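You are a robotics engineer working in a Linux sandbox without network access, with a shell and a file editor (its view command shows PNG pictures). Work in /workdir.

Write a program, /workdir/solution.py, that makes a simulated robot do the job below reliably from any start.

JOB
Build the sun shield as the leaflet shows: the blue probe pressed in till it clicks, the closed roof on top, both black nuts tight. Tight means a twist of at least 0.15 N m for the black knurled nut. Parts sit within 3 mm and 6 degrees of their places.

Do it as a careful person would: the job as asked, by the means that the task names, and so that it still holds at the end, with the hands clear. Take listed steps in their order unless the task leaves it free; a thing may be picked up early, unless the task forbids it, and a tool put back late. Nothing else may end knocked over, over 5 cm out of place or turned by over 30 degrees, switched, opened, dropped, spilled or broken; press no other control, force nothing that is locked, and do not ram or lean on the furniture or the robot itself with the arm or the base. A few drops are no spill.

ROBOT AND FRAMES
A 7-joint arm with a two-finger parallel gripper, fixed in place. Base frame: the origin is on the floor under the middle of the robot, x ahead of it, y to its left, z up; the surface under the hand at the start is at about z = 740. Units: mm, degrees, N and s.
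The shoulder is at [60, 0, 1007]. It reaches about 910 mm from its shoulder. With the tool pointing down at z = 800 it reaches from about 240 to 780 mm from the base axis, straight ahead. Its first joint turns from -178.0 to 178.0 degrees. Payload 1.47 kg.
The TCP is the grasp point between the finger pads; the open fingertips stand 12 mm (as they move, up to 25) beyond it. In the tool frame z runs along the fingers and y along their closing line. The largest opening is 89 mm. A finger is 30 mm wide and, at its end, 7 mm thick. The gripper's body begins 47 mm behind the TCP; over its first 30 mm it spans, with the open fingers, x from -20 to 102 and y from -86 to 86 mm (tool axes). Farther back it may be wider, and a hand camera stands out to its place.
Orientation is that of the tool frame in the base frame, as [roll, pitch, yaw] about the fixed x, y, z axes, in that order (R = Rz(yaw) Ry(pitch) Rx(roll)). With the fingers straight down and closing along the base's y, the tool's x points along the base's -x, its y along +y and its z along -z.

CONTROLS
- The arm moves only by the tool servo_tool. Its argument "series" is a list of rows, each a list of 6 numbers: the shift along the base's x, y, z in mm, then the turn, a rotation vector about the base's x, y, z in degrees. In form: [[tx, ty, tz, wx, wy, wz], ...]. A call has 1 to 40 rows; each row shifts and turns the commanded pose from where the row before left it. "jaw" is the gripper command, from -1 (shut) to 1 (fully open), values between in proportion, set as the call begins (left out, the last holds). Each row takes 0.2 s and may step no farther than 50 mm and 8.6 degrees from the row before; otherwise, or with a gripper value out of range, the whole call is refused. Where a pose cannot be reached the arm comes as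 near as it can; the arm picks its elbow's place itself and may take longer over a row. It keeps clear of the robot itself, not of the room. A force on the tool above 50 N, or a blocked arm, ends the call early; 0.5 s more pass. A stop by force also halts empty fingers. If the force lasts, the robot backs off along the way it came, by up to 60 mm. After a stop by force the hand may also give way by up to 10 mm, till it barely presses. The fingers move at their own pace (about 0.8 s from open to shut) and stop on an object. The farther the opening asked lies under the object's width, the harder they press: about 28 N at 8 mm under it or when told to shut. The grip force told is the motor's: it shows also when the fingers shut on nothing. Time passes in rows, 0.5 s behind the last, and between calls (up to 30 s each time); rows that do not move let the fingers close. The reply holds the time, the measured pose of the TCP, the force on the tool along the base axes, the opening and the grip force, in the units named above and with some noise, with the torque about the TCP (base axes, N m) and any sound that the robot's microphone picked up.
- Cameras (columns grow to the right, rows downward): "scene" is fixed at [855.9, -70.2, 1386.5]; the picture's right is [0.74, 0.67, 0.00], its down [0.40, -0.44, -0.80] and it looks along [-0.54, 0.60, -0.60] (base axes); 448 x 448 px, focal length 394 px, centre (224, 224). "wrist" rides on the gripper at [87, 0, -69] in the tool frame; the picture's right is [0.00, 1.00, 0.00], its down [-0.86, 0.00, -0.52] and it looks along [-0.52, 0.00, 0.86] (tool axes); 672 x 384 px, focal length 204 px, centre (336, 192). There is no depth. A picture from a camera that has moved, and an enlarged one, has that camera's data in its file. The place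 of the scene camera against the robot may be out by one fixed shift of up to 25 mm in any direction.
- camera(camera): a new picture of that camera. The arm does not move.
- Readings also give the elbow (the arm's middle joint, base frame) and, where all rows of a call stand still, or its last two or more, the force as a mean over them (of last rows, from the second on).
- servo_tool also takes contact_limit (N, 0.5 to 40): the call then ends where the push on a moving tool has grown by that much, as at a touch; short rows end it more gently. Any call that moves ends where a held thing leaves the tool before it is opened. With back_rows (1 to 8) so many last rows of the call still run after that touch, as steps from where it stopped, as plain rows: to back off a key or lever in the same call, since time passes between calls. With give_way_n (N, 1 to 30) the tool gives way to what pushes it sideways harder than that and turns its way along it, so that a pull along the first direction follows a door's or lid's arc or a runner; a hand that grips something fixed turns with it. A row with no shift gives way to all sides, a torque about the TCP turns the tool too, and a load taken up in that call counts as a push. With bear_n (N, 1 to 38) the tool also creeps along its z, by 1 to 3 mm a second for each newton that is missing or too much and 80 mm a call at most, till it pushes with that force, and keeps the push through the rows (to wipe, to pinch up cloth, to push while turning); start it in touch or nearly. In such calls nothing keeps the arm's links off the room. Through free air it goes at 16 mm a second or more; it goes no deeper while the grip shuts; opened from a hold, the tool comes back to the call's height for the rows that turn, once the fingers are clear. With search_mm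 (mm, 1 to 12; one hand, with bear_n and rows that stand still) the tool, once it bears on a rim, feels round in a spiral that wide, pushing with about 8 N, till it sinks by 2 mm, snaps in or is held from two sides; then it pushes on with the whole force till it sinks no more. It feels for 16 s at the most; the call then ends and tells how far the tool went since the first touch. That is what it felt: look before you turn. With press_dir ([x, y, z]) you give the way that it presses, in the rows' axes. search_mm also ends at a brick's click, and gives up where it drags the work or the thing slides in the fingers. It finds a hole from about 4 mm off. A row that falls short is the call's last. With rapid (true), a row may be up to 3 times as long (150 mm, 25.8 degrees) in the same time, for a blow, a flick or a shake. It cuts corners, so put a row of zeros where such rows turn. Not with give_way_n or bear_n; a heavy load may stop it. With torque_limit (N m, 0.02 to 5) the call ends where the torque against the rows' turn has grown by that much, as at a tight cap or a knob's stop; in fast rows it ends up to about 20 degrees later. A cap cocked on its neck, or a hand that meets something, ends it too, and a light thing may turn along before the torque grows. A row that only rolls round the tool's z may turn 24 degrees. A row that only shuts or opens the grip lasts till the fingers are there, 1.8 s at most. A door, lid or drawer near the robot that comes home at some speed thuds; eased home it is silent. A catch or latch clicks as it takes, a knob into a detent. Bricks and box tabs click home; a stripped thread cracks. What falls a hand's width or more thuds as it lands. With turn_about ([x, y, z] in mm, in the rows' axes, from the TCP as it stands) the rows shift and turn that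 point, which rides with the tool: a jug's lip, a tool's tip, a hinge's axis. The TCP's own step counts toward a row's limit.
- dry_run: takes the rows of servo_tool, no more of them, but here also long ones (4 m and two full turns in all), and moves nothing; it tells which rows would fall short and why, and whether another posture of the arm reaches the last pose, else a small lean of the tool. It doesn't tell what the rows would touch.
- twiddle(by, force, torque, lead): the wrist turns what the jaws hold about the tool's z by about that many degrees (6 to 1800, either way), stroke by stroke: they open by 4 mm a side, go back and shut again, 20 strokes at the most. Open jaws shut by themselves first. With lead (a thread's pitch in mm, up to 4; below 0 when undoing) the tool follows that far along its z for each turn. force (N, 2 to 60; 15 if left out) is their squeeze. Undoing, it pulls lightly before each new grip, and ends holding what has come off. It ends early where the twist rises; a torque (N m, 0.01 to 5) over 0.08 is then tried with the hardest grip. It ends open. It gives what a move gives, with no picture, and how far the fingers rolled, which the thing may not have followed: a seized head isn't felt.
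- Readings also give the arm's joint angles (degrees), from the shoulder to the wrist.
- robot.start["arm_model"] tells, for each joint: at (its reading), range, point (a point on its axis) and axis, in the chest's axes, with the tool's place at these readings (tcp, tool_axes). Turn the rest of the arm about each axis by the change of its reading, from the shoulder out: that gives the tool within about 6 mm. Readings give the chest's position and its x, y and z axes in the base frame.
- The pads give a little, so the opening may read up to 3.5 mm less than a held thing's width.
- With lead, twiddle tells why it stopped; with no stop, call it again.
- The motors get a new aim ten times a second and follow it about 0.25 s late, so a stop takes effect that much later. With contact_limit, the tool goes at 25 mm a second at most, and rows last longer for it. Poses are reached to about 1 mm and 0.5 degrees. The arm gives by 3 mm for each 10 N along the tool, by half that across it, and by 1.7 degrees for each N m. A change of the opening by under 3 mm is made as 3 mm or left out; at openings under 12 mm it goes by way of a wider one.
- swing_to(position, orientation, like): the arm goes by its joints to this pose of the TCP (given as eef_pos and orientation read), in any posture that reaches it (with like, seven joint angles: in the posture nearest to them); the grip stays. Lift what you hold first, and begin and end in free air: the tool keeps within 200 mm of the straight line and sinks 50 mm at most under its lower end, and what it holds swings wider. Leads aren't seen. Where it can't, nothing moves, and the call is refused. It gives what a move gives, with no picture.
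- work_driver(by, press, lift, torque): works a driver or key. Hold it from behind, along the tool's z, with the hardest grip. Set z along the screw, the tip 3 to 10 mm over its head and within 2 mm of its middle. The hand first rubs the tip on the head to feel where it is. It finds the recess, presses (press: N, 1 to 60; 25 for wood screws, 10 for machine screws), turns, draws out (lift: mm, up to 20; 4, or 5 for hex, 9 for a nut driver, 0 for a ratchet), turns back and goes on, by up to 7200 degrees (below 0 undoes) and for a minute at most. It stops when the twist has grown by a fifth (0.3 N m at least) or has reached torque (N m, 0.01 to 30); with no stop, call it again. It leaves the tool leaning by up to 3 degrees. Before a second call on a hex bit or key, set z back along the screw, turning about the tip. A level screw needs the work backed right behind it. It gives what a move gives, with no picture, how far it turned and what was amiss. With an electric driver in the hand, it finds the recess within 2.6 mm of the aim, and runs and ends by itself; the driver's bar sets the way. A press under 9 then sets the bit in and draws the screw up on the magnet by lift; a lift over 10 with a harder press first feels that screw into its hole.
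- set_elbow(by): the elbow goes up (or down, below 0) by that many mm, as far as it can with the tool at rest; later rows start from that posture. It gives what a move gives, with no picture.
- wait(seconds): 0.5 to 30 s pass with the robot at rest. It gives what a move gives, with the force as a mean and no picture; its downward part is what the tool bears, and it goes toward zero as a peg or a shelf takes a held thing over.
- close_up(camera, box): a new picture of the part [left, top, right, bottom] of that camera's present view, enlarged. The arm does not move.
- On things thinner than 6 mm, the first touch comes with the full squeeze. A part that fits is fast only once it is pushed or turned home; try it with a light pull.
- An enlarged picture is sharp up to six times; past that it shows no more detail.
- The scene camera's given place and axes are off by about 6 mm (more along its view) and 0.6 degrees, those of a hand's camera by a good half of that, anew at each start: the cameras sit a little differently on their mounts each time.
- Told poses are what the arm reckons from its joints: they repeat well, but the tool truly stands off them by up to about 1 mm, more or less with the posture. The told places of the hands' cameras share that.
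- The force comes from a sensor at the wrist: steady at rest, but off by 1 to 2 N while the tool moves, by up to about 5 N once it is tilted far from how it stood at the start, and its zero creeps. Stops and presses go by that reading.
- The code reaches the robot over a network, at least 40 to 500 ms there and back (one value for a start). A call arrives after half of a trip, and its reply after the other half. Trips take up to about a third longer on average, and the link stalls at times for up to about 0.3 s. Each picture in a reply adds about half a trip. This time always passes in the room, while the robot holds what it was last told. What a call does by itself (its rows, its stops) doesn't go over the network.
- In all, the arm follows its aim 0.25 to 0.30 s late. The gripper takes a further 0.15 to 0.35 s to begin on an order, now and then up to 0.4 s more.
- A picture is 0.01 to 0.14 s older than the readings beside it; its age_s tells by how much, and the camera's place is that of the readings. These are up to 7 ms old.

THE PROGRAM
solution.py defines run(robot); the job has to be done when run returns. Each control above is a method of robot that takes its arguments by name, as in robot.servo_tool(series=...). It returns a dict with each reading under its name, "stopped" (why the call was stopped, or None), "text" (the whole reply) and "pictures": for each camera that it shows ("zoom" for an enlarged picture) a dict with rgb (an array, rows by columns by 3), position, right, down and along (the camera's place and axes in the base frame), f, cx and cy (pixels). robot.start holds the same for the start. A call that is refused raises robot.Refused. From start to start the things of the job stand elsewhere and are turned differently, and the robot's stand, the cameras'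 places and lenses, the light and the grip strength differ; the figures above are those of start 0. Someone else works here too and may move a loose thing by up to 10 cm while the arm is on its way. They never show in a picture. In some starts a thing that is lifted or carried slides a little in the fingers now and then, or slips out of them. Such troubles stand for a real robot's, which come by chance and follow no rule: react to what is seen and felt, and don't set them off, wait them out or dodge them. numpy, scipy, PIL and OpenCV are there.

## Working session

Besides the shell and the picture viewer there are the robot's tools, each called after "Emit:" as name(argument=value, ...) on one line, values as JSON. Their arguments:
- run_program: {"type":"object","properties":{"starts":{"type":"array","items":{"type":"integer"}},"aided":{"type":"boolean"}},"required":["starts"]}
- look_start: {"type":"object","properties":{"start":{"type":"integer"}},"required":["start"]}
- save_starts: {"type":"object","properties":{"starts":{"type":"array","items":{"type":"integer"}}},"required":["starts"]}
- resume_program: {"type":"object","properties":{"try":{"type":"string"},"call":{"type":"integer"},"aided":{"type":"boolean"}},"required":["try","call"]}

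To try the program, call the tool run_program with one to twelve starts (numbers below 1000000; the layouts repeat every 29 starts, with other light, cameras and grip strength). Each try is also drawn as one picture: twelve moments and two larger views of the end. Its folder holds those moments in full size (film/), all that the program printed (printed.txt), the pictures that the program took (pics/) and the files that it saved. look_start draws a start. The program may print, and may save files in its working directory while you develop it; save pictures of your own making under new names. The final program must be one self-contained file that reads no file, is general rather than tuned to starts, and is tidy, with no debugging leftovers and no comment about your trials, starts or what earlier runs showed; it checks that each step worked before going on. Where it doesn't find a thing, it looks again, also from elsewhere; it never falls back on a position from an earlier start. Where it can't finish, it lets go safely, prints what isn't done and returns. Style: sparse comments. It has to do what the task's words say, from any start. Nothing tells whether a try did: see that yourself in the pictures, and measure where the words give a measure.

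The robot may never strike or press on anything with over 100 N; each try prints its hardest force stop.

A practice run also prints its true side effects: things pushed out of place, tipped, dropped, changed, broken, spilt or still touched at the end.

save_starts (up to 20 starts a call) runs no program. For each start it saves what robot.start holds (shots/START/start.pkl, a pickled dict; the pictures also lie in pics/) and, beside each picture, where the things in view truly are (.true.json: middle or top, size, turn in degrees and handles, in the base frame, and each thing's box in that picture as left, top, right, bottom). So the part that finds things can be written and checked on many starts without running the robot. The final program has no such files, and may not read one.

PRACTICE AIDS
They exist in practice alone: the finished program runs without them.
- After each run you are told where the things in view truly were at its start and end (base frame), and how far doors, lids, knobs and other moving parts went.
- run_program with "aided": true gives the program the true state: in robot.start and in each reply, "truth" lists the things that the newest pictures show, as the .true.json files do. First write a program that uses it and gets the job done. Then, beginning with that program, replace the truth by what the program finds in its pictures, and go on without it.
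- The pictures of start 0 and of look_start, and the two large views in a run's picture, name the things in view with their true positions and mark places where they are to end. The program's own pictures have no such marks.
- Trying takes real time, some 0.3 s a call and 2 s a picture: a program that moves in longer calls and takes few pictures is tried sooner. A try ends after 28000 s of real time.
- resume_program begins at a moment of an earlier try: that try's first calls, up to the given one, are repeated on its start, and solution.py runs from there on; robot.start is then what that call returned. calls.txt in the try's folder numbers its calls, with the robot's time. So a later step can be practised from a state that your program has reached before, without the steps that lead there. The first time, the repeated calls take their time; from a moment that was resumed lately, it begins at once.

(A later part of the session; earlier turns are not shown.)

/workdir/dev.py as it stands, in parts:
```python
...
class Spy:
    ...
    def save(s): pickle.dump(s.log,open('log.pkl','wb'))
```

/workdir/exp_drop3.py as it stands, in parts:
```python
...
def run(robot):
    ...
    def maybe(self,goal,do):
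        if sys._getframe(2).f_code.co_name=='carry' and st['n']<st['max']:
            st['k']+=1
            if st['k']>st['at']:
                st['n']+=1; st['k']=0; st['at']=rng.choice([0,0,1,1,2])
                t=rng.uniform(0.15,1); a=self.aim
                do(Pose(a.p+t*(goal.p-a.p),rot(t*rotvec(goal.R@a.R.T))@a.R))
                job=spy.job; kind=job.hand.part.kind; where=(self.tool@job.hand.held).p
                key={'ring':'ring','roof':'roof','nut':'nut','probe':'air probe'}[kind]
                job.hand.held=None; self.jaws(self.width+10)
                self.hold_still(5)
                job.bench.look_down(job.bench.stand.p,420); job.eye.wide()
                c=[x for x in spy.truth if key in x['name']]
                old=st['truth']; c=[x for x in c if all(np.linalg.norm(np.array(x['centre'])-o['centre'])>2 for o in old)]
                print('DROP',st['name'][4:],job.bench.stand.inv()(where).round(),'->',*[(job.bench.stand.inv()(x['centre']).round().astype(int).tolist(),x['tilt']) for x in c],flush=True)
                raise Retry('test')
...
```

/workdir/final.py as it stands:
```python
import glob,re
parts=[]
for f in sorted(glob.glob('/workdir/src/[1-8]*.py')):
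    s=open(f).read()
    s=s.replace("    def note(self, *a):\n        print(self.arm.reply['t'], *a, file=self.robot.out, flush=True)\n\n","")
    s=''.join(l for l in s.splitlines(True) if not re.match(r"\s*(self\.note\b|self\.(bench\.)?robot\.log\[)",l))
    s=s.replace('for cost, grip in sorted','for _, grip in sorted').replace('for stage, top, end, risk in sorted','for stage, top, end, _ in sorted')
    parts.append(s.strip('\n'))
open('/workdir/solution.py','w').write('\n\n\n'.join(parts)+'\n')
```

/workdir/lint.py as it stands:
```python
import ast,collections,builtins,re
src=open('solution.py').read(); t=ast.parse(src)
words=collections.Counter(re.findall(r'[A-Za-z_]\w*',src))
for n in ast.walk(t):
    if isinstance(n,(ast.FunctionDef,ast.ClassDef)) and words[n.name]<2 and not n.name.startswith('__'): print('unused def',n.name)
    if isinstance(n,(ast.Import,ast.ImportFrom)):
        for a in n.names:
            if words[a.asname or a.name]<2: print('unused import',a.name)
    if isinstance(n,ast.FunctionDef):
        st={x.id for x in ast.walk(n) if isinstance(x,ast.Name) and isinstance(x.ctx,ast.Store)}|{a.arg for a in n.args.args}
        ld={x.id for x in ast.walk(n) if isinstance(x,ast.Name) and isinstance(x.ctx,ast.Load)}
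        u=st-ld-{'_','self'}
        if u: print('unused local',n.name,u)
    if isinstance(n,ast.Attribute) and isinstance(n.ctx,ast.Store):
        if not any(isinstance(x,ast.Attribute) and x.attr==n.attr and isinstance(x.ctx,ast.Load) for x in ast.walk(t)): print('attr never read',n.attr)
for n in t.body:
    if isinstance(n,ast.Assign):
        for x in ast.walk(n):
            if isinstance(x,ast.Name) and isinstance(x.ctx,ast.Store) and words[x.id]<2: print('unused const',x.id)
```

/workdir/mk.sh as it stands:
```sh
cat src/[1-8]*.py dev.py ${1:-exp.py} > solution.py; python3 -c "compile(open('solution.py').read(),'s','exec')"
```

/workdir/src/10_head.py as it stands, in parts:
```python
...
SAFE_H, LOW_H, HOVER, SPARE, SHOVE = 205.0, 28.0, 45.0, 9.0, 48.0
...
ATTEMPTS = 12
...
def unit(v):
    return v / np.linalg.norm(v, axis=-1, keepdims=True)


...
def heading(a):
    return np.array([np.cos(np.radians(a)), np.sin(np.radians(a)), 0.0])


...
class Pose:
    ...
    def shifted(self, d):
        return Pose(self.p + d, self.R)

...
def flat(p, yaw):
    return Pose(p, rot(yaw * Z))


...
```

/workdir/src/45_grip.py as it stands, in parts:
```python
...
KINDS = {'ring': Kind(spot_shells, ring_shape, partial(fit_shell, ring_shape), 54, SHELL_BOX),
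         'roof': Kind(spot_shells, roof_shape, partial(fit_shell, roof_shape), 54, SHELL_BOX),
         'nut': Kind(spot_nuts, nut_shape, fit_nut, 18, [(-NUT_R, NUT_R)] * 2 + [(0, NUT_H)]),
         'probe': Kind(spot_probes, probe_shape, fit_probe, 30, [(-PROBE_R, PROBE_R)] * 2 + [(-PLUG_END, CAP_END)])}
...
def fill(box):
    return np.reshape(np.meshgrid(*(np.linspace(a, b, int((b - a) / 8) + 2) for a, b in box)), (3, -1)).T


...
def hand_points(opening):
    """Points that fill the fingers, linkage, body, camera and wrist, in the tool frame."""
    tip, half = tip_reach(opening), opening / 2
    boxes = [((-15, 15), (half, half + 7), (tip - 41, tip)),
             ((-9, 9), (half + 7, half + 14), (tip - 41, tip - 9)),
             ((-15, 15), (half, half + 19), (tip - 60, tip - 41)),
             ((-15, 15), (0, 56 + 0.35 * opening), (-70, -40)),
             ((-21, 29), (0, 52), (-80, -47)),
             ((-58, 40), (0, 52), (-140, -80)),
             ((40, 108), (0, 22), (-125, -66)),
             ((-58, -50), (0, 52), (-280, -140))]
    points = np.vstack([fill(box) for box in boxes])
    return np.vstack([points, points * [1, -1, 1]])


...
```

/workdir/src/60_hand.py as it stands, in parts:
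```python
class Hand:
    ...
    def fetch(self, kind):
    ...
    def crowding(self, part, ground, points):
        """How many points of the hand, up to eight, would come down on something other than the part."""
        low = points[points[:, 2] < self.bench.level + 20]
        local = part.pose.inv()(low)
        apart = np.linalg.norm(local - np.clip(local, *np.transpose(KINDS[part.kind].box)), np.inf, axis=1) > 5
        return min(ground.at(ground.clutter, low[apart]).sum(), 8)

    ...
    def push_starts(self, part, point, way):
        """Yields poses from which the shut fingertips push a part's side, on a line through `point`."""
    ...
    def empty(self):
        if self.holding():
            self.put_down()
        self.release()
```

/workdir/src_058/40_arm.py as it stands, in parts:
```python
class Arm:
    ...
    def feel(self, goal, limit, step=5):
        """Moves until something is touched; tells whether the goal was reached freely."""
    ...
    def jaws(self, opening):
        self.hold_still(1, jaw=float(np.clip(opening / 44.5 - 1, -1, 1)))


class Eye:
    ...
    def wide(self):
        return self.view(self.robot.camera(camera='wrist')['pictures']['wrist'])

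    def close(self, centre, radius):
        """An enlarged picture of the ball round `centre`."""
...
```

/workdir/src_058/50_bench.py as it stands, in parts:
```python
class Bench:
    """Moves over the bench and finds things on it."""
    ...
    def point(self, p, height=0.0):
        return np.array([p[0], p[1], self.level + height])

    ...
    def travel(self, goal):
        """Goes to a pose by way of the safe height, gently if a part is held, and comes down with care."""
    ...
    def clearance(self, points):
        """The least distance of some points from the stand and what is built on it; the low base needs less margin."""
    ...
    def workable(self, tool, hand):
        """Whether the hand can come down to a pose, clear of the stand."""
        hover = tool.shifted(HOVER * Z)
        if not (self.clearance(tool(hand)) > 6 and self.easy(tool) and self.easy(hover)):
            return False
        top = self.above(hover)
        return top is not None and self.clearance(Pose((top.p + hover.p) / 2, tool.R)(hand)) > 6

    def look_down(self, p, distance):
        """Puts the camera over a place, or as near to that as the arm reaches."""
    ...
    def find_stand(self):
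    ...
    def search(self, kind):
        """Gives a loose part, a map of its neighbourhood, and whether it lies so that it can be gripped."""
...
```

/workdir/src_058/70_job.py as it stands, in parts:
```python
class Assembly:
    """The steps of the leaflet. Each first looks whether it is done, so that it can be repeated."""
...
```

```bash
cd /workdir && cp src_058/45_grip.py src/45_grip.py && cat > exp_crowd.py <<'E'
def run(robot):
    spy=Spy(robot); job=Assembly(spy); spy.job=job
    b,arm,hand=job.bench,job.arm,job.hand
    KEY={'ring':'ring','roof':'roof','nut':'nut','probe':'air probe'}
    def outline(t):
        n=t['name']; c=np.array(t['centre'])*[1,1,0]
        if 'ring' in n or 'roof' in n:
            p=fill([(-46,46),(-28,28),(0,0)]); a=np.radians(np.arange(0,360,4))
            p=np.c_[14*np.cos(a)+32*np.sign(np.cos(a)),14*np.sin(a)+14*np.sign(np.sin(a)),0*a]
            p=np.vstack([p,[[x,y,0] for x in range(-32,33,2) for y in(-28,28)],[[x,y,0] for y in range(-14,15,2) for x in(-46,46)]])
            return flat(c,t['yaw'])(p)
        if 'holder' in n: return flat(c,t['yaw'])([[x,y,0] for x in range(-20,21,2) for y in range(-20,21,2)])
        if 'air probe' in n: return None
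        return c+np.array([12*heading(a) for a in range(0,360,10)])
    def overview():
        b.look_down(b.stand.p,420); b.eye.wide(); return spy.truth
    cand=Bench.candidates; st={}
    def candidates(self,kind):
        for p in cand(self,kind):
            if all(np.linalg.norm((p.pose.p-o)[:2])>12 for o in st['others']): yield p
    Bench.candidates=candidates
    try:
        b.find_stand()
        for kind in ('probe','nut','ring'):
            T=overview()
            mine=[t for t in T if KEY[kind] in t['name'] and 'holder' not in t['name']]
            others=[t for t in T if any(k in t['name'] for k in('ring','roof','nut','holder'))]
            pairs=sorted(((np.linalg.norm((np.array(o['centre'])-m['centre'])[:2])+(60 if 'nut' in o['name'] else 0),i,j) for i,m in enumerate(mine) for j,o in enumerate(others) if o is not m and (kind!='ring' or 'r' in o['name'].split()[-1][0])))
            done=False
            for _,i,j in pairs[:3]:
                m,o=mine[i],others[j]
                st['others']=[np.array(t['centre']) for t in mine if t is not m]
                part,ground,up=b.search(kind)
                if kind=='probe' and part.pose.R[2,2]>0.9: break
                way=unit((np.array(o['centre'])-part.pose.p)*[1,1,0])
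                me=outline(m)
                if me is None: me=part.pose([[0,0,z] for z in range(-14,22,2)])*[1,1,0]; r=7
                else: r=0.5
                ob=outline(o)
                d=next((d for d in range(0,220) if np.linalg.norm((me+d*way)[:,None]-ob[None],axis=2).min()<r+1),None)
                if d is None or min(b.clearance(part.pose(fill(KINDS[kind].box))+k*way) for k in range(0,d+1,5))<3: continue
                H=hand_points(0)
                start=next((t for t in hand.push_starts(part,b.point(part.pose.p),way) if hand.crowding(part,ground,t(H))==0 and b.workable(t,H) and all(b.workable(t.shifted(k*(d+9)*way),H) for k in(.5,1))),None)
                if start is None: continue
                arm.jaws(0); b.travel(start.shifted(HOVER*Z))
                if not arm.feel(start,3,3): continue
                arm.feel(start.shifted((d+9)*way),6,4)
                done=True; break
            if not done: print(kind,'no set-up'); continue
            T=overview(); n0=len(spy.log)
            b.look_down(part.pose.p+d*way,295); b.eye.close(part.pose.p+d*way,90)
            print(kind,'against',o['name'].split()[-1],'pic',len(spy.log)-1,'at',(part.pose.p+d*way).round()[:2],flush=True)
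            st['others']=[np.array(t['centre']) for t in T if KEY[kind] in t['name'] and np.linalg.norm((np.array(t['centre'])-part.pose.p-d*way)[:2])>40 ]
            sh=len(hand.shoved); tr=[]
            for k in range(ATTEMPTS):
                try:
                    hand.empty(); hand.fetch(kind); tr.append('OK'); break
                except Retry as e: tr.append(str(e).replace('the fingers ',''))
                except GiveUp as e: tr.append('GIVEUP '+str(e)); break
            print('   ',tr,'shoves',len(hand.shoved)-sh,flush=True)
            hand.empty()
    finally: Bench.candidates=cand; spy.save()
E
sh mk.sh
```

```text
(no output)
```

Emit:
run_program(starts=[72], aided=true)

```text
start 72: the program ran to its end; ended at 1171 s after 513 calls; force stops 0; side effects: none; picture: runs/060_start72/film.png
truly, at the start (base frame, mm): white louvre ring middle [352.0, 485.0, 749.0], turned -60.0 degrees; white louvre ring middle [705.0, 361.0, 749.0], turned -124.0 degrees; white louvre ring middle [457.0, 548.0, 749.0], turned 92.0 degrees; white shield roof middle [635.0, 534.0, 749.0], turned -62.0 degrees; blue air probe middle [638.0, 407.0, 747.0], turned -121.0 degrees; black knurled nut middle [458.0, 302.0, 747.0], turned -134.0 degrees; black knurled nut middle [624.0, 327.0, 747.0], turned -106.0 degrees; wooden probe holder middle [539.0, 260.0, 747.0], turned -45.0 degrees
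truly, at the end (base frame, mm): white louvre ring middle [524.0, 423.0, 813.0], turned 135.0 degrees; white louvre ring middle [524.0, 423.0, 831.0], turned 135.0 degrees; white louvre ring middle [524.0, 423.0, 795.0], turned -45.0 degrees; white shield roof middle [524.0, 423.0, 849.0], turned 135.0 degrees; black knurled nut middle [503.0, 444.0, 865.0], turned -157.0 degrees; black knurled nut middle [546.0, 401.0, 865.0], turned -135.0 degrees; shield stand middle [524.0, 423.0, 805.0], turned -45.0 degrees; wooden probe holder middle [539.0, 260.0, 747.0], turned -45.0 degrees; shield leaflet middle [768.0, 693.0, 873.0], turned -45.0 degrees; scrap tray middle [435.0, 753.0, 754.0], turned -45.0 degrees
The sun shield is built.
```

```bash
cd /workdir && grep -l "arm_model" exp*.py e*.py dev.py; grep -n "arm_model" exp*.py | head; cat > exp_res.py <<'E'
final_run=run
def run(robot):
    print(sorted(robot.start), list(robot.start['pictures']))
    if 'wrist' not in robot.start['pictures']: robot.start['pictures']['wrist']=robot.camera(camera='wrist')['pictures']['wrist']
    spy=Spy(robot); init=Assembly.__init__
    def hook(self,r): init(self,r); spy.job=self
    Assembly.__init__=hook
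    try: final_run(spy)
    finally:
        Assembly.__init__=init; spy.save()
E
sh mk.sh exp_res.py
```

```text
exp_swing.py
exp_swing.py
exp_swing.py:2:    arm=Arm(robot) if 'arm_model' in robot.start and 'wrist' else None
```

Emit:
resume_program(try="059_start72", call=46, aided=true)

```text
start 72: the program ran to its end; ended at 1378 s after 563 calls; force stops 0; side effects: none; picture: runs/061_start72/film.png
truly, at the start (base frame, mm): white louvre ring middle [352.0, 485.0, 749.0], turned -60.0 degrees; white louvre ring middle [705.0, 361.0, 749.0], turned -124.0 degrees; white louvre ring middle [457.0, 548.0, 749.0], turned 92.0 degrees; white shield roof middle [635.0, 534.0, 749.0], turned -62.0 degrees; blue air probe middle [638.0, 407.0, 747.0], turned -121.0 degrees; black knurled nut middle [458.0, 302.0, 747.0], turned -134.0 degrees; black knurled nut middle [624.0, 327.0, 747.0], turned -106.0 degrees; wooden probe holder middle [539.0, 260.0, 747.0], turned -45.0 degrees
truly, at the end (base frame, mm): white louvre ring middle [524.0, 423.0, 813.0], turned 135.0 degrees; white louvre ring middle [524.0, 423.0, 831.0], turned 135.0 degrees; white louvre ring middle [524.0, 423.0, 795.0], turned -45.0 degrees; white shield roof middle [524.0, 423.0, 849.0], turned -45.0 degrees; black knurled nut middle [503.0, 444.0, 865.0], turned -153.0 degrees; black knurled nut middle [546.0, 402.0, 865.0], turned -140.0 degrees; shield stand middle [524.0, 423.0, 805.0], turned -45.0 degrees; wooden probe holder middle [539.0, 260.0, 747.0], turned -45.0 degrees; shield leaflet middle [768.0, 693.0, 873.0], turned -45.0 degrees; scrap tray middle [435.0, 753.0, 754.0], turned -45.0 degrees
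['2.90 times; it has an f, cx and cy of its own', 'arm_model', 'chest axes', 'chest position', 'eef_pos', 'elbow', 'finger_force', 'ft_force', 'grip_width', 'joint angles', 'orientation', 'pictures', 'stopped', 't', 'text', 'truth', 'wrist_torque'] ['zoom']
Trouble with the probe: the fingers met something.
Trouble with the probe: the fingers met something.
The sun shield is built.
```

```bash
cd /workdir; grep -n -E "^[0-9.]+ (grip|shove|locate probe|put down)" runs/061_start72/trace.txt | head -30 | cut -c1-220; sh mk.sh exp_crowd.py; uptime; nproc
```

```text
36:100.2 locate probe [704.92 416.92 748.07] [ 0.25 -0.66  0.  ] [-0.66 -0.75  0.  ] 0.8863636363636364
38:100.2 grip probe 15 True 0 0 100.5 -131.49298412417812
43:112.6 locate probe [704.97 416.23 748.07] [ 0.05 -0.69  0.  ] [-0.66 -0.75  0.  ] 0.7613636363636364
46:115.0 locate probe [705.35 416.65 748.07] [0.39 0.42 0.  ] [-0.66 -0.75  0.  ] 0.7045454545454546
67:134.7 locate probe [704.68 416.89 748.07] [-0.41 -1.51  0.  ] [-0.66 -0.75  0.  ] 0.8863636363636364
69:134.7 grip probe 15 True 0 0 124.7 -131.51728396572187
74:147.9 locate probe [705.14 416.06 748.07] [ 0.46 -0.83  0.  ] [-0.66 -0.75  0.  ] 0.7471264367816092
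77:150.2 locate probe [705.3  416.52 748.07] [ 0.63 -0.37  0.  ] [-0.66 -0.75  0.  ] 0.7126436781609196
98:170.2 locate probe [704.64 417.5  748.07] [0.4  0.27 0.  ] [-0.66 -0.75  0.  ] 0.8863636363636364
100:170.2 shove [704.64 417.5  748.07] -131.47707621349645 [738.06 408.43 772.05] 75.0 [ 0.14  0.51 -0.85] [-0.97  0.26  0.  ] False [663.1  428.63 748.07] -131.47707621349645
111:196.0 locate probe [686.91 423.94 748.07] [-0.34 -1.29  0.  ] [-0.6 -0.8  0. ] 1.0
113:196.0 grip probe 15 True 0 0 51.6 -126.98556074949205
118:207.9 locate probe [687.86 423.63 748.07] [ 0.96 -0.31  0.  ] [-0.6 -0.8  0. ] 0.9425287356321839
121:210.2 locate probe [688.01 423.76 748.07] [0.15 0.14 0.  ] [-0.6 -0.8  0. ] 0.8181818181818182
124:212.4 locate probe [686.99 422.76 748.07] [-1.02 -1.    0.  ] [-0.6 -0.8  0. ] 0.7261904761904762
185:285.3 grip ring 56 True 0 0 0.8 91.58118836723851
240:350.2 grip ring 56 True 0 0 1.3 119.60776986290557
296:417.4 grip ring 56 False 0 32.0 32.6 54.99206164282026
313:464.9 put down [444.15 565.75 766.28] 1.5384485778257613
322:474.0 grip ring 56 True 0 0 0.0 54.98964103258468
377:534.8 shove [636.11 533.36 740.57] -61.76405850626058 [695.52 533.36 771.29] -1.403341859706975e-14 [ 0.71 -0.   -0.71] [-1.  0.  0.] False [593.11 533.36 740.57] -61.76405850626058
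390:587.2 shove [614.11 530.11 740.57] -58.412371118341284 [675.04 530.11 771.29] -1.403341859706975e-14 [ 0.71 -0.   -0.71] [-1.  0.  0.] False [571.11 530.11 740.57] -58.412371118341284
403:640.1 shove [593.22 527.31 740.57] -59.56912828836976 [565.98 530.57 778.29] -30.000000000000036 [ 0.61 -0.35 -0.71] [-1.  0.  0.] True [550.22 527.31 740.57] -59.56912828836976
416:685.7 grip roof 56 False 0 48.0 50.4 -59.07519790196585
432:716.6 put down [441.57 570.5  766.28] 1.4207252377216264
441:725.4 grip roof 56 True 0 0 1.8 -29.001640998834713
492:779.9 grip nut 24 True 0 0 0.0 29.999999999999996
618:1071.7 grip nut 24 True 0 0 0.5 15.000000000000002
 01:47:23 up 16:30,  0 users,  load average: 0.04, 0.02, 0.03
2
```

Emit:
run_program(starts=[1001,1002,1003,1004,1005,1006,1007,1008,1009,1010], aided=true)

```text
start 1001: the program ran to its end; ended at 311 s after 154 calls; force stops 0; side effects: none; picture: runs/062_start1001/film.png
truly, at the start (base frame, mm): white louvre ring middle [266.0, 502.0, 749.0], turned -48.0 degrees; white louvre ring middle [305.0, 604.0, 749.0], turned -37.0 degrees; white louvre ring middle [498.0, 703.0, 749.0], turned -5.0 degrees; white shield roof middle [378.0, 412.0, 749.0], turned 125.0 degrees; blue air probe middle [526.0, 381.0, 747.0], turned 52.0 degrees; black knurled nut middle [555.0, 345.0, 747.0], turned -115.0 degrees; black knurled nut middle [505.0, 273.0, 747.0], turned 14.0 degrees; wooden probe holder middle [468.0, 331.0, 747.0], turned -45.0 degrees; shield stand middle [454.0, 494.0, 805.0], turned -45.0 degrees
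truly, at the end (base frame, mm): white louvre ring middle [296.0, 498.0, 749.0], turned -34.0 degrees; white louvre ring middle [305.0, 604.0, 749.0], turned -37.0 degrees; white louvre ring middle [498.0, 703.0, 749.0], turned -5.0 degrees; white shield roof middle [378.0, 412.0, 749.0], turned 125.0 degrees; blue air probe middle [510.0, 395.0, 747.0], turned 88.0 degrees; black knurled nut middle [555.0, 345.0, 747.0], turned -115.0 degrees; black knurled nut middle [601.0, 417.0, 747.0], turned 20.0 degrees; shield stand middle [454.0, 494.0, 805.0], turned -45.0 degrees; wooden probe holder middle [466.0, 330.0, 747.0], turned -47.0 degrees; scrap tray middle [364.0, 824.0, 754.0], turned -45.0 degrees
probe against holder pic 19 at [500. 358.]
    ['OK'] shoves 0
nut against holder pic 31 at [485. 302.]
    ['OK'] shoves 0
ring against ring pic 43 at [282. 543.]
    ['OK'] shoves 0

start 1002: the program ran to its end; ended at 244 s after 152 calls; force stops 0; side effects: none; picture: runs/062_start1002/film.png
truly, at the start (base frame, mm): white louvre ring middle [291.0, 366.0, 749.0], turned -106.0 degrees; white louvre ring middle [559.0, 425.0, 749.0], turned 135.0 degrees; white louvre ring middle [448.0, 476.0, 749.0], turned 119.0 degrees; white shield roof middle [553.0, 258.0, 749.0], turned 157.0 degrees; blue air probe middle [464.0, 202.0, 747.0], turned -18.0 degrees; black knurled nut middle [376.0, 204.0, 747.0], turned -79.0 degrees; black knurled nut middle [317.0, 254.0, 747.0], turned -88.0 degrees; shield stand middle [419.0, 317.0, 805.0], turned -45.0 degrees; wooden probe holder middle [433.0, 154.0, 747.0], turned -45.0 degrees
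truly, at the end (base frame, mm): white louvre ring middle [291.0, 366.0, 749.0], turned -106.0 degrees; white louvre ring middle [562.0, 405.0, 749.0], turned 133.0 degrees; white louvre ring middle [448.0, 476.0, 749.0], turned 119.0 degrees; white shield roof middle [553.0, 258.0, 749.0], turned 157.0 degrees; blue air probe middle [485.0, 203.0, 747.0], turned -111.0 degrees; black knurled nut middle [385.0, 196.0, 747.0], turned -66.0 degrees; black knurled nut middle [317.0, 254.0, 747.0], turned -88.0 degrees; shield stand middle [419.0, 317.0, 805.0], turned -45.0 degrees; shield leaflet middle [667.0, 587.0, 873.0], turned -45.0 degrees; wooden probe holder middle [434.0, 152.0, 747.0], turned -48.0 degrees; scrap tray middle [329.0, 647.0, 754.0], turned -45.0 degrees
probe against holder pic 19 at [450. 185.]
    ['OK'] shoves 0
nut against holder pic 37 at [410. 173.]
    ['OK'] shoves 0
ring against ring pic 49 at [536. 435.]
    ['OK'] shoves 0

start 1003: the program ran to its end; ended at 288 s after 153 calls; force stops 0; side effects: none; picture: runs/062_start1003/film.png
truly, at the start (base frame, mm): white louvre ring middle [225.0, 367.0, 749.0], turned -133.0 degrees; white louvre ring middle [355.0, 199.0, 749.0], turned 28.0 degrees; white louvre ring middle [217.0, 519.0, 749.0], turned 116.0 degrees; white shield roof middle [597.0, 328.0, 749.0], turned 63.0 degrees; blue air probe middle [319.0, 411.0, 747.0], turned -47.0 degrees; black knurled nut middle [494.0, 417.0, 747.0], turned 108.0 degrees; black knurled nut middle [398.0, 439.0, 747.0], turned 70.0 degrees; wooden probe holder middle [433.0, 154.0, 747.0], turned -45.0 degrees; shield stand middle [419.0, 317.0, 805.0], turned -45.0 degrees
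truly, at the end (base frame, mm): white louvre ring middle [223.0, 386.0, 749.0], turned -151.0 degrees; white louvre ring middle [355.0, 199.0, 749.0], turned 28.0 degrees; white louvre ring middle [217.0, 519.0, 749.0], turned 116.0 degrees; blue air probe middle [323.0, 428.0, 747.0], turned -67.0 degrees; black knurled nut middle [398.0, 439.0, 747.0], turned 70.0 degrees; shield stand middle [419.0, 317.0, 805.0], turned -45.0 degrees; scrap tray middle [329.0, 647.0, 754.0], turned -45.0 degrees; wooden probe holder middle [433.0, 154.0, 747.0], turned -45.0 degrees; field battery base middle [212.0, 764.0, 797.0], turned -45.0 degrees
probe against ring pic 19 at [276. 393.]
    ['OK'] shoves 0
nut against roof pic 38 at [565. 356.]
    ['OK'] shoves 0
ring against ring pic 50 at [220. 425.]
    ['OK'] shoves 0

start 1004: the program ran to its end; ended at 267 s after 133 calls; force stops 0; side effects: none; picture: runs/062_start1004/film.png
truly, at the start (base frame, mm): white louvre ring middle [237.0, 337.0, 749.0], turned -62.0 degrees; white louvre ring middle [124.0, 463.0, 749.0], turned -136.0 degrees; white louvre ring middle [258.0, 553.0, 749.0], turned -32.0 degrees; white shield roof middle [460.0, 397.0, 749.0], turned 39.0 degrees; blue air probe middle [397.0, 583.0, 747.0], turned 154.0 degrees; black knurled nut middle [398.0, 245.0, 747.0], turned 163.0 degrees; black knurled nut middle [423.0, 485.0, 747.0], turned -105.0 degrees; wooden probe holder middle [327.0, 260.0, 747.0], turned -45.0 degrees
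truly, at the end (base frame, mm): white louvre ring middle [237.0, 337.0, 749.0], turned -62.0 degrees; white louvre ring middle [168.0, 485.0, 749.0], turned -147.0 degrees; white louvre ring middle [258.0, 553.0, 749.0], turned -32.0 degrees; blue air probe middle [365.0, 569.0, 747.0], turned 80.0 degrees; black knurled nut middle [390.0, 278.0, 747.0], turned 171.0 degrees; shield stand middle [313.0, 423.0, 805.0], turned -45.0 degrees; scrap tray middle [223.0, 753.0, 754.0], turned -45.0 degrees; wooden probe holder middle [326.0, 260.0, 747.0], turned -45.0 degrees; green cell middle [106.0, 846.0, 790.0], turned -45.0 degrees; black clamp knob middle [106.0, 870.0, 849.0], turned -45.0 degrees; orange battery cover middle [106.0, 870.0, 829.0], turned -45.0 degrees; burnt cell middle [82.0, 870.0, 790.0], turned -45.0 degrees; shield leaflet middle [548.0, 657.0, 873.0], turned -46.0 degrees; field battery base middle [106.0, 870.0, 797.0], turned -45.0 degrees
probe against ring pic 19 at [312. 564.]
    ['OK'] shoves 0
nut against holder pic 31 at [366. 252.]
    ['OK'] shoves 0
ring against ring pic 43 at [188. 506.]
    ['OK'] shoves 0

start 1005: the program ran to its end; ended at 259 s after 152 calls; force stops 0; side effects: none; picture: runs/062_start1005/film.png
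truly, at the start (base frame, mm): white louvre ring middle [256.0, 503.0, 749.0], turned -135.0 degrees; white louvre ring middle [566.0, 467.0, 749.0], turned -79.0 degrees; white louvre ring middle [408.0, 613.0, 749.0], turned 18.0 degrees; white shield roof middle [665.0, 386.0, 749.0], turned -128.0 degrees; blue air probe middle [463.0, 127.0, 747.0], turned 48.0 degrees; black knurled nut middle [483.0, 253.0, 747.0], turned 66.0 degrees; black knurled nut middle [311.0, 319.0, 747.0], turned -66.0 degrees; wooden probe holder middle [433.0, 225.0, 747.0], turned -45.0 degrees; shield stand middle [419.0, 387.0, 805.0], turned -45.0 degrees
truly, at the end (base frame, mm): white louvre ring middle [256.0, 503.0, 749.0], turned -135.0 degrees; white louvre ring middle [561.0, 446.0, 749.0], turned -99.0 degrees; white louvre ring middle [408.0, 613.0, 749.0], turned 18.0 degrees; white shield roof middle [665.0, 386.0, 749.0], turned -128.0 degrees; blue air probe middle [370.0, 296.0, 747.0], turned 76.0 degrees; black knurled nut middle [488.0, 255.0, 747.0], turned 75.0 degrees; black knurled nut middle [311.0, 319.0, 747.0], turned -66.0 degrees; shield stand middle [419.0, 387.0, 805.0], turned -45.0 degrees; shield leaflet middle [653.0, 643.0, 873.0], turned -48.0 degrees; wooden probe holder middle [431.0, 226.0, 747.0], turned -43.0 degrees; scrap tray middle [329.0, 718.0, 754.0], turned -45.0 degrees
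probe against holder pic 19 at [442. 193.]
    ['OK'] shoves 0
nut against holder pic 37 at [462. 241.]
    ['OK'] shoves 0
ring against roof pic 49 at [607. 433.]
    ['OK'] shoves 0

start 1006: the program ran to its end; ended at 283 s after 162 calls; force stops 0; side effects: none; picture: runs/062_start1006/film.png
truly, at the start (base frame, mm): white louvre ring middle [233.0, 464.0, 749.0], turned -21.0 degrees; white louvre ring middle [335.0, 524.0, 749.0], turned 87.0 degrees; white louvre ring middle [497.0, 556.0, 749.0], turned -138.0 degrees; white shield roof middle [660.0, 468.0, 749.0], turned 153.0 degrees; blue air probe middle [344.0, 338.0, 747.0], turned 36.0 degrees; black knurled nut middle [403.0, 275.0, 747.0], turned -68.0 degrees; black knurled nut middle [566.0, 353.0, 747.0], turned -20.0 degrees; wooden probe holder middle [468.0, 260.0, 747.0], turned -45.0 degrees; shield stand middle [454.0, 423.0, 805.0], turned -45.0 degrees
truly, at the end (base frame, mm): white louvre ring middle [234.0, 496.0, 749.0], turned -31.0 degrees; white louvre ring middle [335.0, 524.0, 749.0], turned 87.0 degrees; white louvre ring middle [497.0, 556.0, 749.0], turned -138.0 degrees; blue air probe middle [345.0, 392.0, 747.0], turned 48.0 degrees; black knurled nut middle [415.0, 303.0, 747.0], turned -57.0 degrees; black knurled nut middle [566.0, 353.0, 747.0], turned -20.0 degrees; shield stand middle [454.0, 423.0, 805.0], turned -45.0 degrees; scrap tray middle [364.0, 753.0, 754.0], turned -45.0 degrees; wooden probe holder middle [469.0, 261.0, 747.0], turned -46.0 degrees; field battery base middle [247.0, 870.0, 797.0], turned -45.0 degrees
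probe against nut pic 19 at [389. 289.]
    ['the probe has moved', 'OK'] shoves 0
nut against holder pic 41 at [429. 269.]
    ['OK'] shoves 0
ring against ring pic 53 at [258. 479.]
    ['OK'] shoves 0

start 1007: the program ran to its end; ended at 246 s after 152 calls; force stops 0; side effects: none; picture: runs/062_start1007/film.png
truly, at the start (base frame, mm): white louvre ring middle [224.0, 421.0, 749.0], turned 26.0 degrees; white louvre ring middle [315.0, 478.0, 749.0], turned -58.0 degrees; white louvre ring middle [483.0, 556.0, 749.0], turned 70.0 degrees; white shield roof middle [571.0, 477.0, 749.0], turned -96.0 degrees; blue air probe middle [291.0, 352.0, 747.0], turned 74.0 degrees; black knurled nut middle [659.0, 380.0, 747.0], turned -179.0 degrees; black knurled nut middle [581.0, 359.0, 747.0], turned 8.0 degrees; shield stand middle [419.0, 387.0, 805.0], turned -45.0 degrees; wooden probe holder middle [433.0, 225.0, 747.0], turned -45.0 degrees
truly, at the end (base frame, mm): white louvre ring middle [229.0, 438.0, 749.0], turned 33.0 degrees; white louvre ring middle [315.0, 478.0, 749.0], turned -58.0 degrees; white louvre ring middle [483.0, 556.0, 749.0], turned 70.0 degrees; white shield roof middle [571.0, 478.0, 749.0], turned -96.0 degrees; blue air probe middle [309.0, 366.0, 747.0], turned 162.0 degrees; black knurled nut middle [659.0, 380.0, 747.0], turned -179.0 degrees; black knurled nut middle [579.0, 392.0, 747.0], turned 1.0 degrees; shield stand middle [419.0, 387.0, 805.0], turned -45.0 degrees; wooden probe holder middle [433.0, 225.0, 747.0], turned -45.0 degrees; scrap tray middle [329.0, 718.0, 754.0], turned -45.0 degrees; green cell middle [212.0, 810.0, 790.0], turned -45.0 degrees; black clamp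 knob middle [212.0, 834.0, 849.0], turned -45.0 degrees; orange battery cover middle [212.0, 834.0, 829.0], turned -45.0 degrees; green cell middle [236.0, 834.0, 790.0], turned -45.0 degrees; field battery base middle [212.0, 834.0, 797.0], turned -45.0 degrees
probe against ring pic 19 at [259. 382.]
    ['OK'] shoves 0
nut against roof pic 37 at [576. 417.]
    ['OK'] shoves 0
ring against ring pic 49 at [250. 437.]
    ['OK'] shoves 0

start 1008: the program ran to its end; ended at 210 s after 127 calls; force stops 0; side effects: none; picture: runs/062_start1008/film.png
truly, at the start (base frame, mm): white louvre ring middle [287.0, 527.0, 749.0], turned -23.0 degrees; white louvre ring middle [386.0, 624.0, 749.0], turned 82.0 degrees; white louvre ring middle [602.0, 518.0, 749.0], turned -37.0 degrees; white shield roof middle [634.0, 342.0, 749.0], turned 178.0 degrees; blue air probe middle [408.0, 465.0, 747.0], turned 88.0 degrees; black knurled nut middle [494.0, 308.0, 747.0], turned -98.0 degrees; black knurled nut middle [334.0, 440.0, 747.0], turned 152.0 degrees; wooden probe holder middle [539.0, 260.0, 747.0], turned -45.0 degrees; shield stand middle [525.0, 423.0, 805.0], turned -45.0 degrees
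truly, at the end (base frame, mm): white louvre ring middle [287.0, 543.0, 749.0], turned -39.0 degrees; white louvre ring middle [386.0, 624.0, 749.0], turned 82.0 degrees; white louvre ring middle [602.0, 518.0, 749.0], turned -37.0 degrees; white shield roof middle [634.0, 342.0, 749.0], turned 178.0 degrees; blue air probe middle [369.0, 430.0, 748.0], turned 170.0 degrees; black knurled nut middle [493.0, 307.0, 747.0], turned -92.0 degrees; black knurled nut middle [334.0, 440.0, 747.0], turned 152.0 degrees; scrap tray middle [435.0, 753.0, 754.0], turned -45.0 degrees; shield stand middle [525.0, 423.0, 805.0], turned -45.0 degrees; black clamp knob middle [318.0, 870.0, 849.0], turned -45.0 degrees; green cell middle [318.0, 846.0, 790.0], turned -45.0 degrees; orange battery cover middle [318.0, 870.0, 829.0], turned -45.0 degrees; burnt cell middle [294.0, 870.0, 790.0], turned -45.0 degrees; green cell middle [342.0, 870.0, 790.0], turned -45.0 degrees; field battery base middle [318.0, 870.0, 797.0], turned -45.0 degrees; wooden probe holder middle [539.0, 260.0, 747.0], turned -45.0 degrees
probe against ring pic 19 at [341. 498.]
    ['GIVEUP no usable probe was found'] shoves 0
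nut against holder pic 31 at [518. 283.]
    ['OK'] shoves 0
ring against ring pic 43 at [327. 565.]
    ['OK'] shoves 0

start 1009: the program ran to its end; ended at 367 s after 184 calls; force stops 0; side effects: none; picture: runs/062_start1009/film.png
truly, at the start (base frame, mm): white louvre ring middle [471.0, 294.0, 749.0], turned 45.0 degrees; white louvre ring middle [652.0, 486.0, 749.0], turned 42.0 degrees; white louvre ring middle [489.0, 521.0, 749.0], turned -135.0 degrees; white shield roof middle [738.0, 382.0, 749.0], turned 140.0 degrees; blue air probe middle [633.0, 271.0, 747.0], turned 35.0 degrees; black knurled nut middle [348.0, 442.0, 747.0], turned 135.0 degrees; black knurled nut middle [662.0, 361.0, 747.0], turned 116.0 degrees; black clamp knob middle [354.0, 834.0, 849.0], turned -45.0 degrees; orange battery cover middle [354.0, 834.0, 829.0], turned -45.0 degrees; green cell middle [354.0, 810.0, 790.0], turned -45.0 degrees; shield stand middle [560.0, 387.0, 805.0], turned -45.0 degrees; burnt cell middle [330.0, 834.0, 790.0], turned -45.0 degrees; scrap tray middle [470.0, 718.0, 754.0], turned -45.0 degrees
truly, at the end (base frame, mm): white louvre ring middle [471.0, 294.0, 749.0], turned 45.0 degrees; white louvre ring middle [379.0, 588.0, 749.0], turned 39.0 degrees; white louvre ring middle [489.0, 521.0, 749.0], turned -135.0 degrees; white shield roof middle [739.0, 381.0, 749.0], turned 140.0 degrees; blue air probe middle [650.0, 250.0, 748.0], turned -139.0 degrees; black knurled nut middle [348.0, 442.0, 747.0], turned 135.0 degrees; black knurled nut middle [659.0, 344.0, 747.0], turned 135.0 degrees; scrap tray middle [470.0, 718.0, 754.0], turned -45.0 degrees; black clamp knob middle [354.0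, 834.0, 849.0], turned -45.0 degrees; orange battery cover middle [354.0, 834.0, 829.0], turned -45.0 degrees; green cell middle [354.0, 810.0, 790.0], turned -45.0 degrees; green cell middle [378.0, 834.0, 790.0], turned -45.0 degrees; burnt cell middle [330.0, 834.0, 790.0], turned -45.0 degrees; field battery base middle [354.0, 834.0, 797.0], turned -45.0 degrees; shield stand middle [560.0, 387.0, 805.0], turned -45.0 degrees; white cell stand middle [258.0, 930.0, 752.0], turned 135.0 degrees
probe against holder pic 19 at [607. 251.]
    ['the probe has moved', 'OK'] shoves 0
nut against roof pic 42 at [690. 368.]
    ['OK'] shoves 0
ring against roof pic 54 at [689. 441.]
    ['OK'] shoves 0

start 1010: the program ran to its end; ended at 219 s after 126 calls; force stops 0; side effects: none; picture: runs/062_start1010/film.png
truly, at the start (base frame, mm): white louvre ring middle [352.0, 444.0, 749.0], turned -45.0 degrees; white louvre ring middle [379.0, 568.0, 749.0], turned 59.0 degrees; white louvre ring middle [438.0, 303.0, 749.0], turned 0.0 degrees; white shield roof middle [629.0, 516.0, 749.0], turned 178.0 degrees; blue air probe middle [635.0, 328.0, 747.0], turned -8.0 degrees; black knurled nut middle [467.0, 549.0, 747.0], turned -15.0 degrees; black knurled nut middle [554.0, 320.0, 747.0], turned 56.0 degrees; shield stand middle [525.0, 423.0, 805.0], turned -45.0 degrees; wooden probe holder middle [539.0, 260.0, 747.0], turned -45.0 degrees
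truly, at the end (base frame, mm): white louvre ring middle [366.0, 446.0, 749.0], turned -30.0 degrees; white louvre ring middle [379.0, 568.0, 749.0], turned 59.0 degrees; white louvre ring middle [438.0, 303.0, 749.0], turned 0.0 degrees; white shield roof middle [629.0, 516.0, 749.0], turned 178.0 degrees; blue air probe middle [628.0, 297.0, 747.0], turned -66.0 degrees; black knurled nut middle [467.0, 549.0, 747.0], turned -15.0 degrees; black knurled nut middle [561.0, 325.0, 747.0], turned 63.0 degrees; shield stand middle [525.0, 423.0, 805.0], turned -45.0 degrees; wooden probe holder middle [539.0, 260.0, 747.0], turned -45.0 degrees; scrap tray middle [435.0, 753.0, 754.0], turned -45.0 degrees; green cell middle [318.0, 846.0, 790.0], turned -45.0 degrees; black clamp knob middle [318.0, 870.0, 849.0], turned -45.0 degrees; orange battery cover middle [318.0, 870.0, 829.0], turned -45.0 degrees
probe against holder pic 19 at [568. 281.]
    ['GIVEUP no usable probe was found'] shoves 0
nut against holder pic 31 at [548. 297.]
    ['OK'] shoves 0
ring against ring pic 43 at [361. 483.]
    ['OK'] shoves 0
```

```bash
cd /workdir && python3 final.py && python3 lint.py; awk 'length>120' solution.py | wc -l; rm -rf src_063; cp -r src src_063; diff final_059.py solution.py
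```

```text
unused def run
0
31c31
< ATTEMPTS = 8
---
> ATTEMPTS = 12
1120c1120
<         self.failed, self.shoved = [], []
---
>         self.failed, self.shoved, self.blocked = [], [], 0
1128c1128
<             grip = upright and self.choose_grip(part, ground)
---
>             grip = upright and self.blocked < 2 and self.choose_grip(part, ground)
1140a1141,1147
>     def crowding(self, part, ground, points):
>         """How many points of the hand, up to eight, would come down on something other than the part."""
>         low = points[points[:, 2] < self.bench.level + 20]
>         local = part.pose.inv()(low)
>         apart = np.linalg.norm(local - np.clip(local, *np.transpose(KINDS[part.kind].box)), np.inf, axis=1) > 5
>         return min(ground.at(ground.clutter, low[apart]).sum(), 8)
> 
1144,1148c1151
<             points = grip.tool(hand_points(grip.width + SPARE))
<             low = points[points[:, 2] < bench.level + 20]
<             local = part.pose.inv()(low)
<             low = low[np.linalg.norm(local - np.clip(local, *np.transpose(box)), np.inf, axis=1) > 5]
<             crowding = min(ground.at(ground.clutter, low).sum(), 8)
---
>             crowding = self.crowding(part, ground, grip.tool(hand_points(grip.width + SPARE)))
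1208c1211
<         def usable(tool, way):
---
>         def usable(tool, way, crowding):
1209a1213
>                     and self.crowding(part, ground, tool(hand)) <= crowding
1212c1216
<         for helps in (grippable, nearer):
---
>         for helps, crowding in product((grippable, nearer), (0, 8)):
1214c1218
<                 start = next((tool for tool in shove.starts if usable(tool, shove.way)), None)
---
>                 start = next((tool for tool in shove.starts if usable(tool, shove.way, crowding)), None)
1222c1226
<         arm = self.arm
---
>         arm, self.blocked = self.arm, 0
1247a1252
>                 self.blocked += 1
1251c1256
<         self.part, self.grip, self.held = part, grip, held
---
>         self.part, self.grip, self.held, self.blocked = part, grip, held, 0
```

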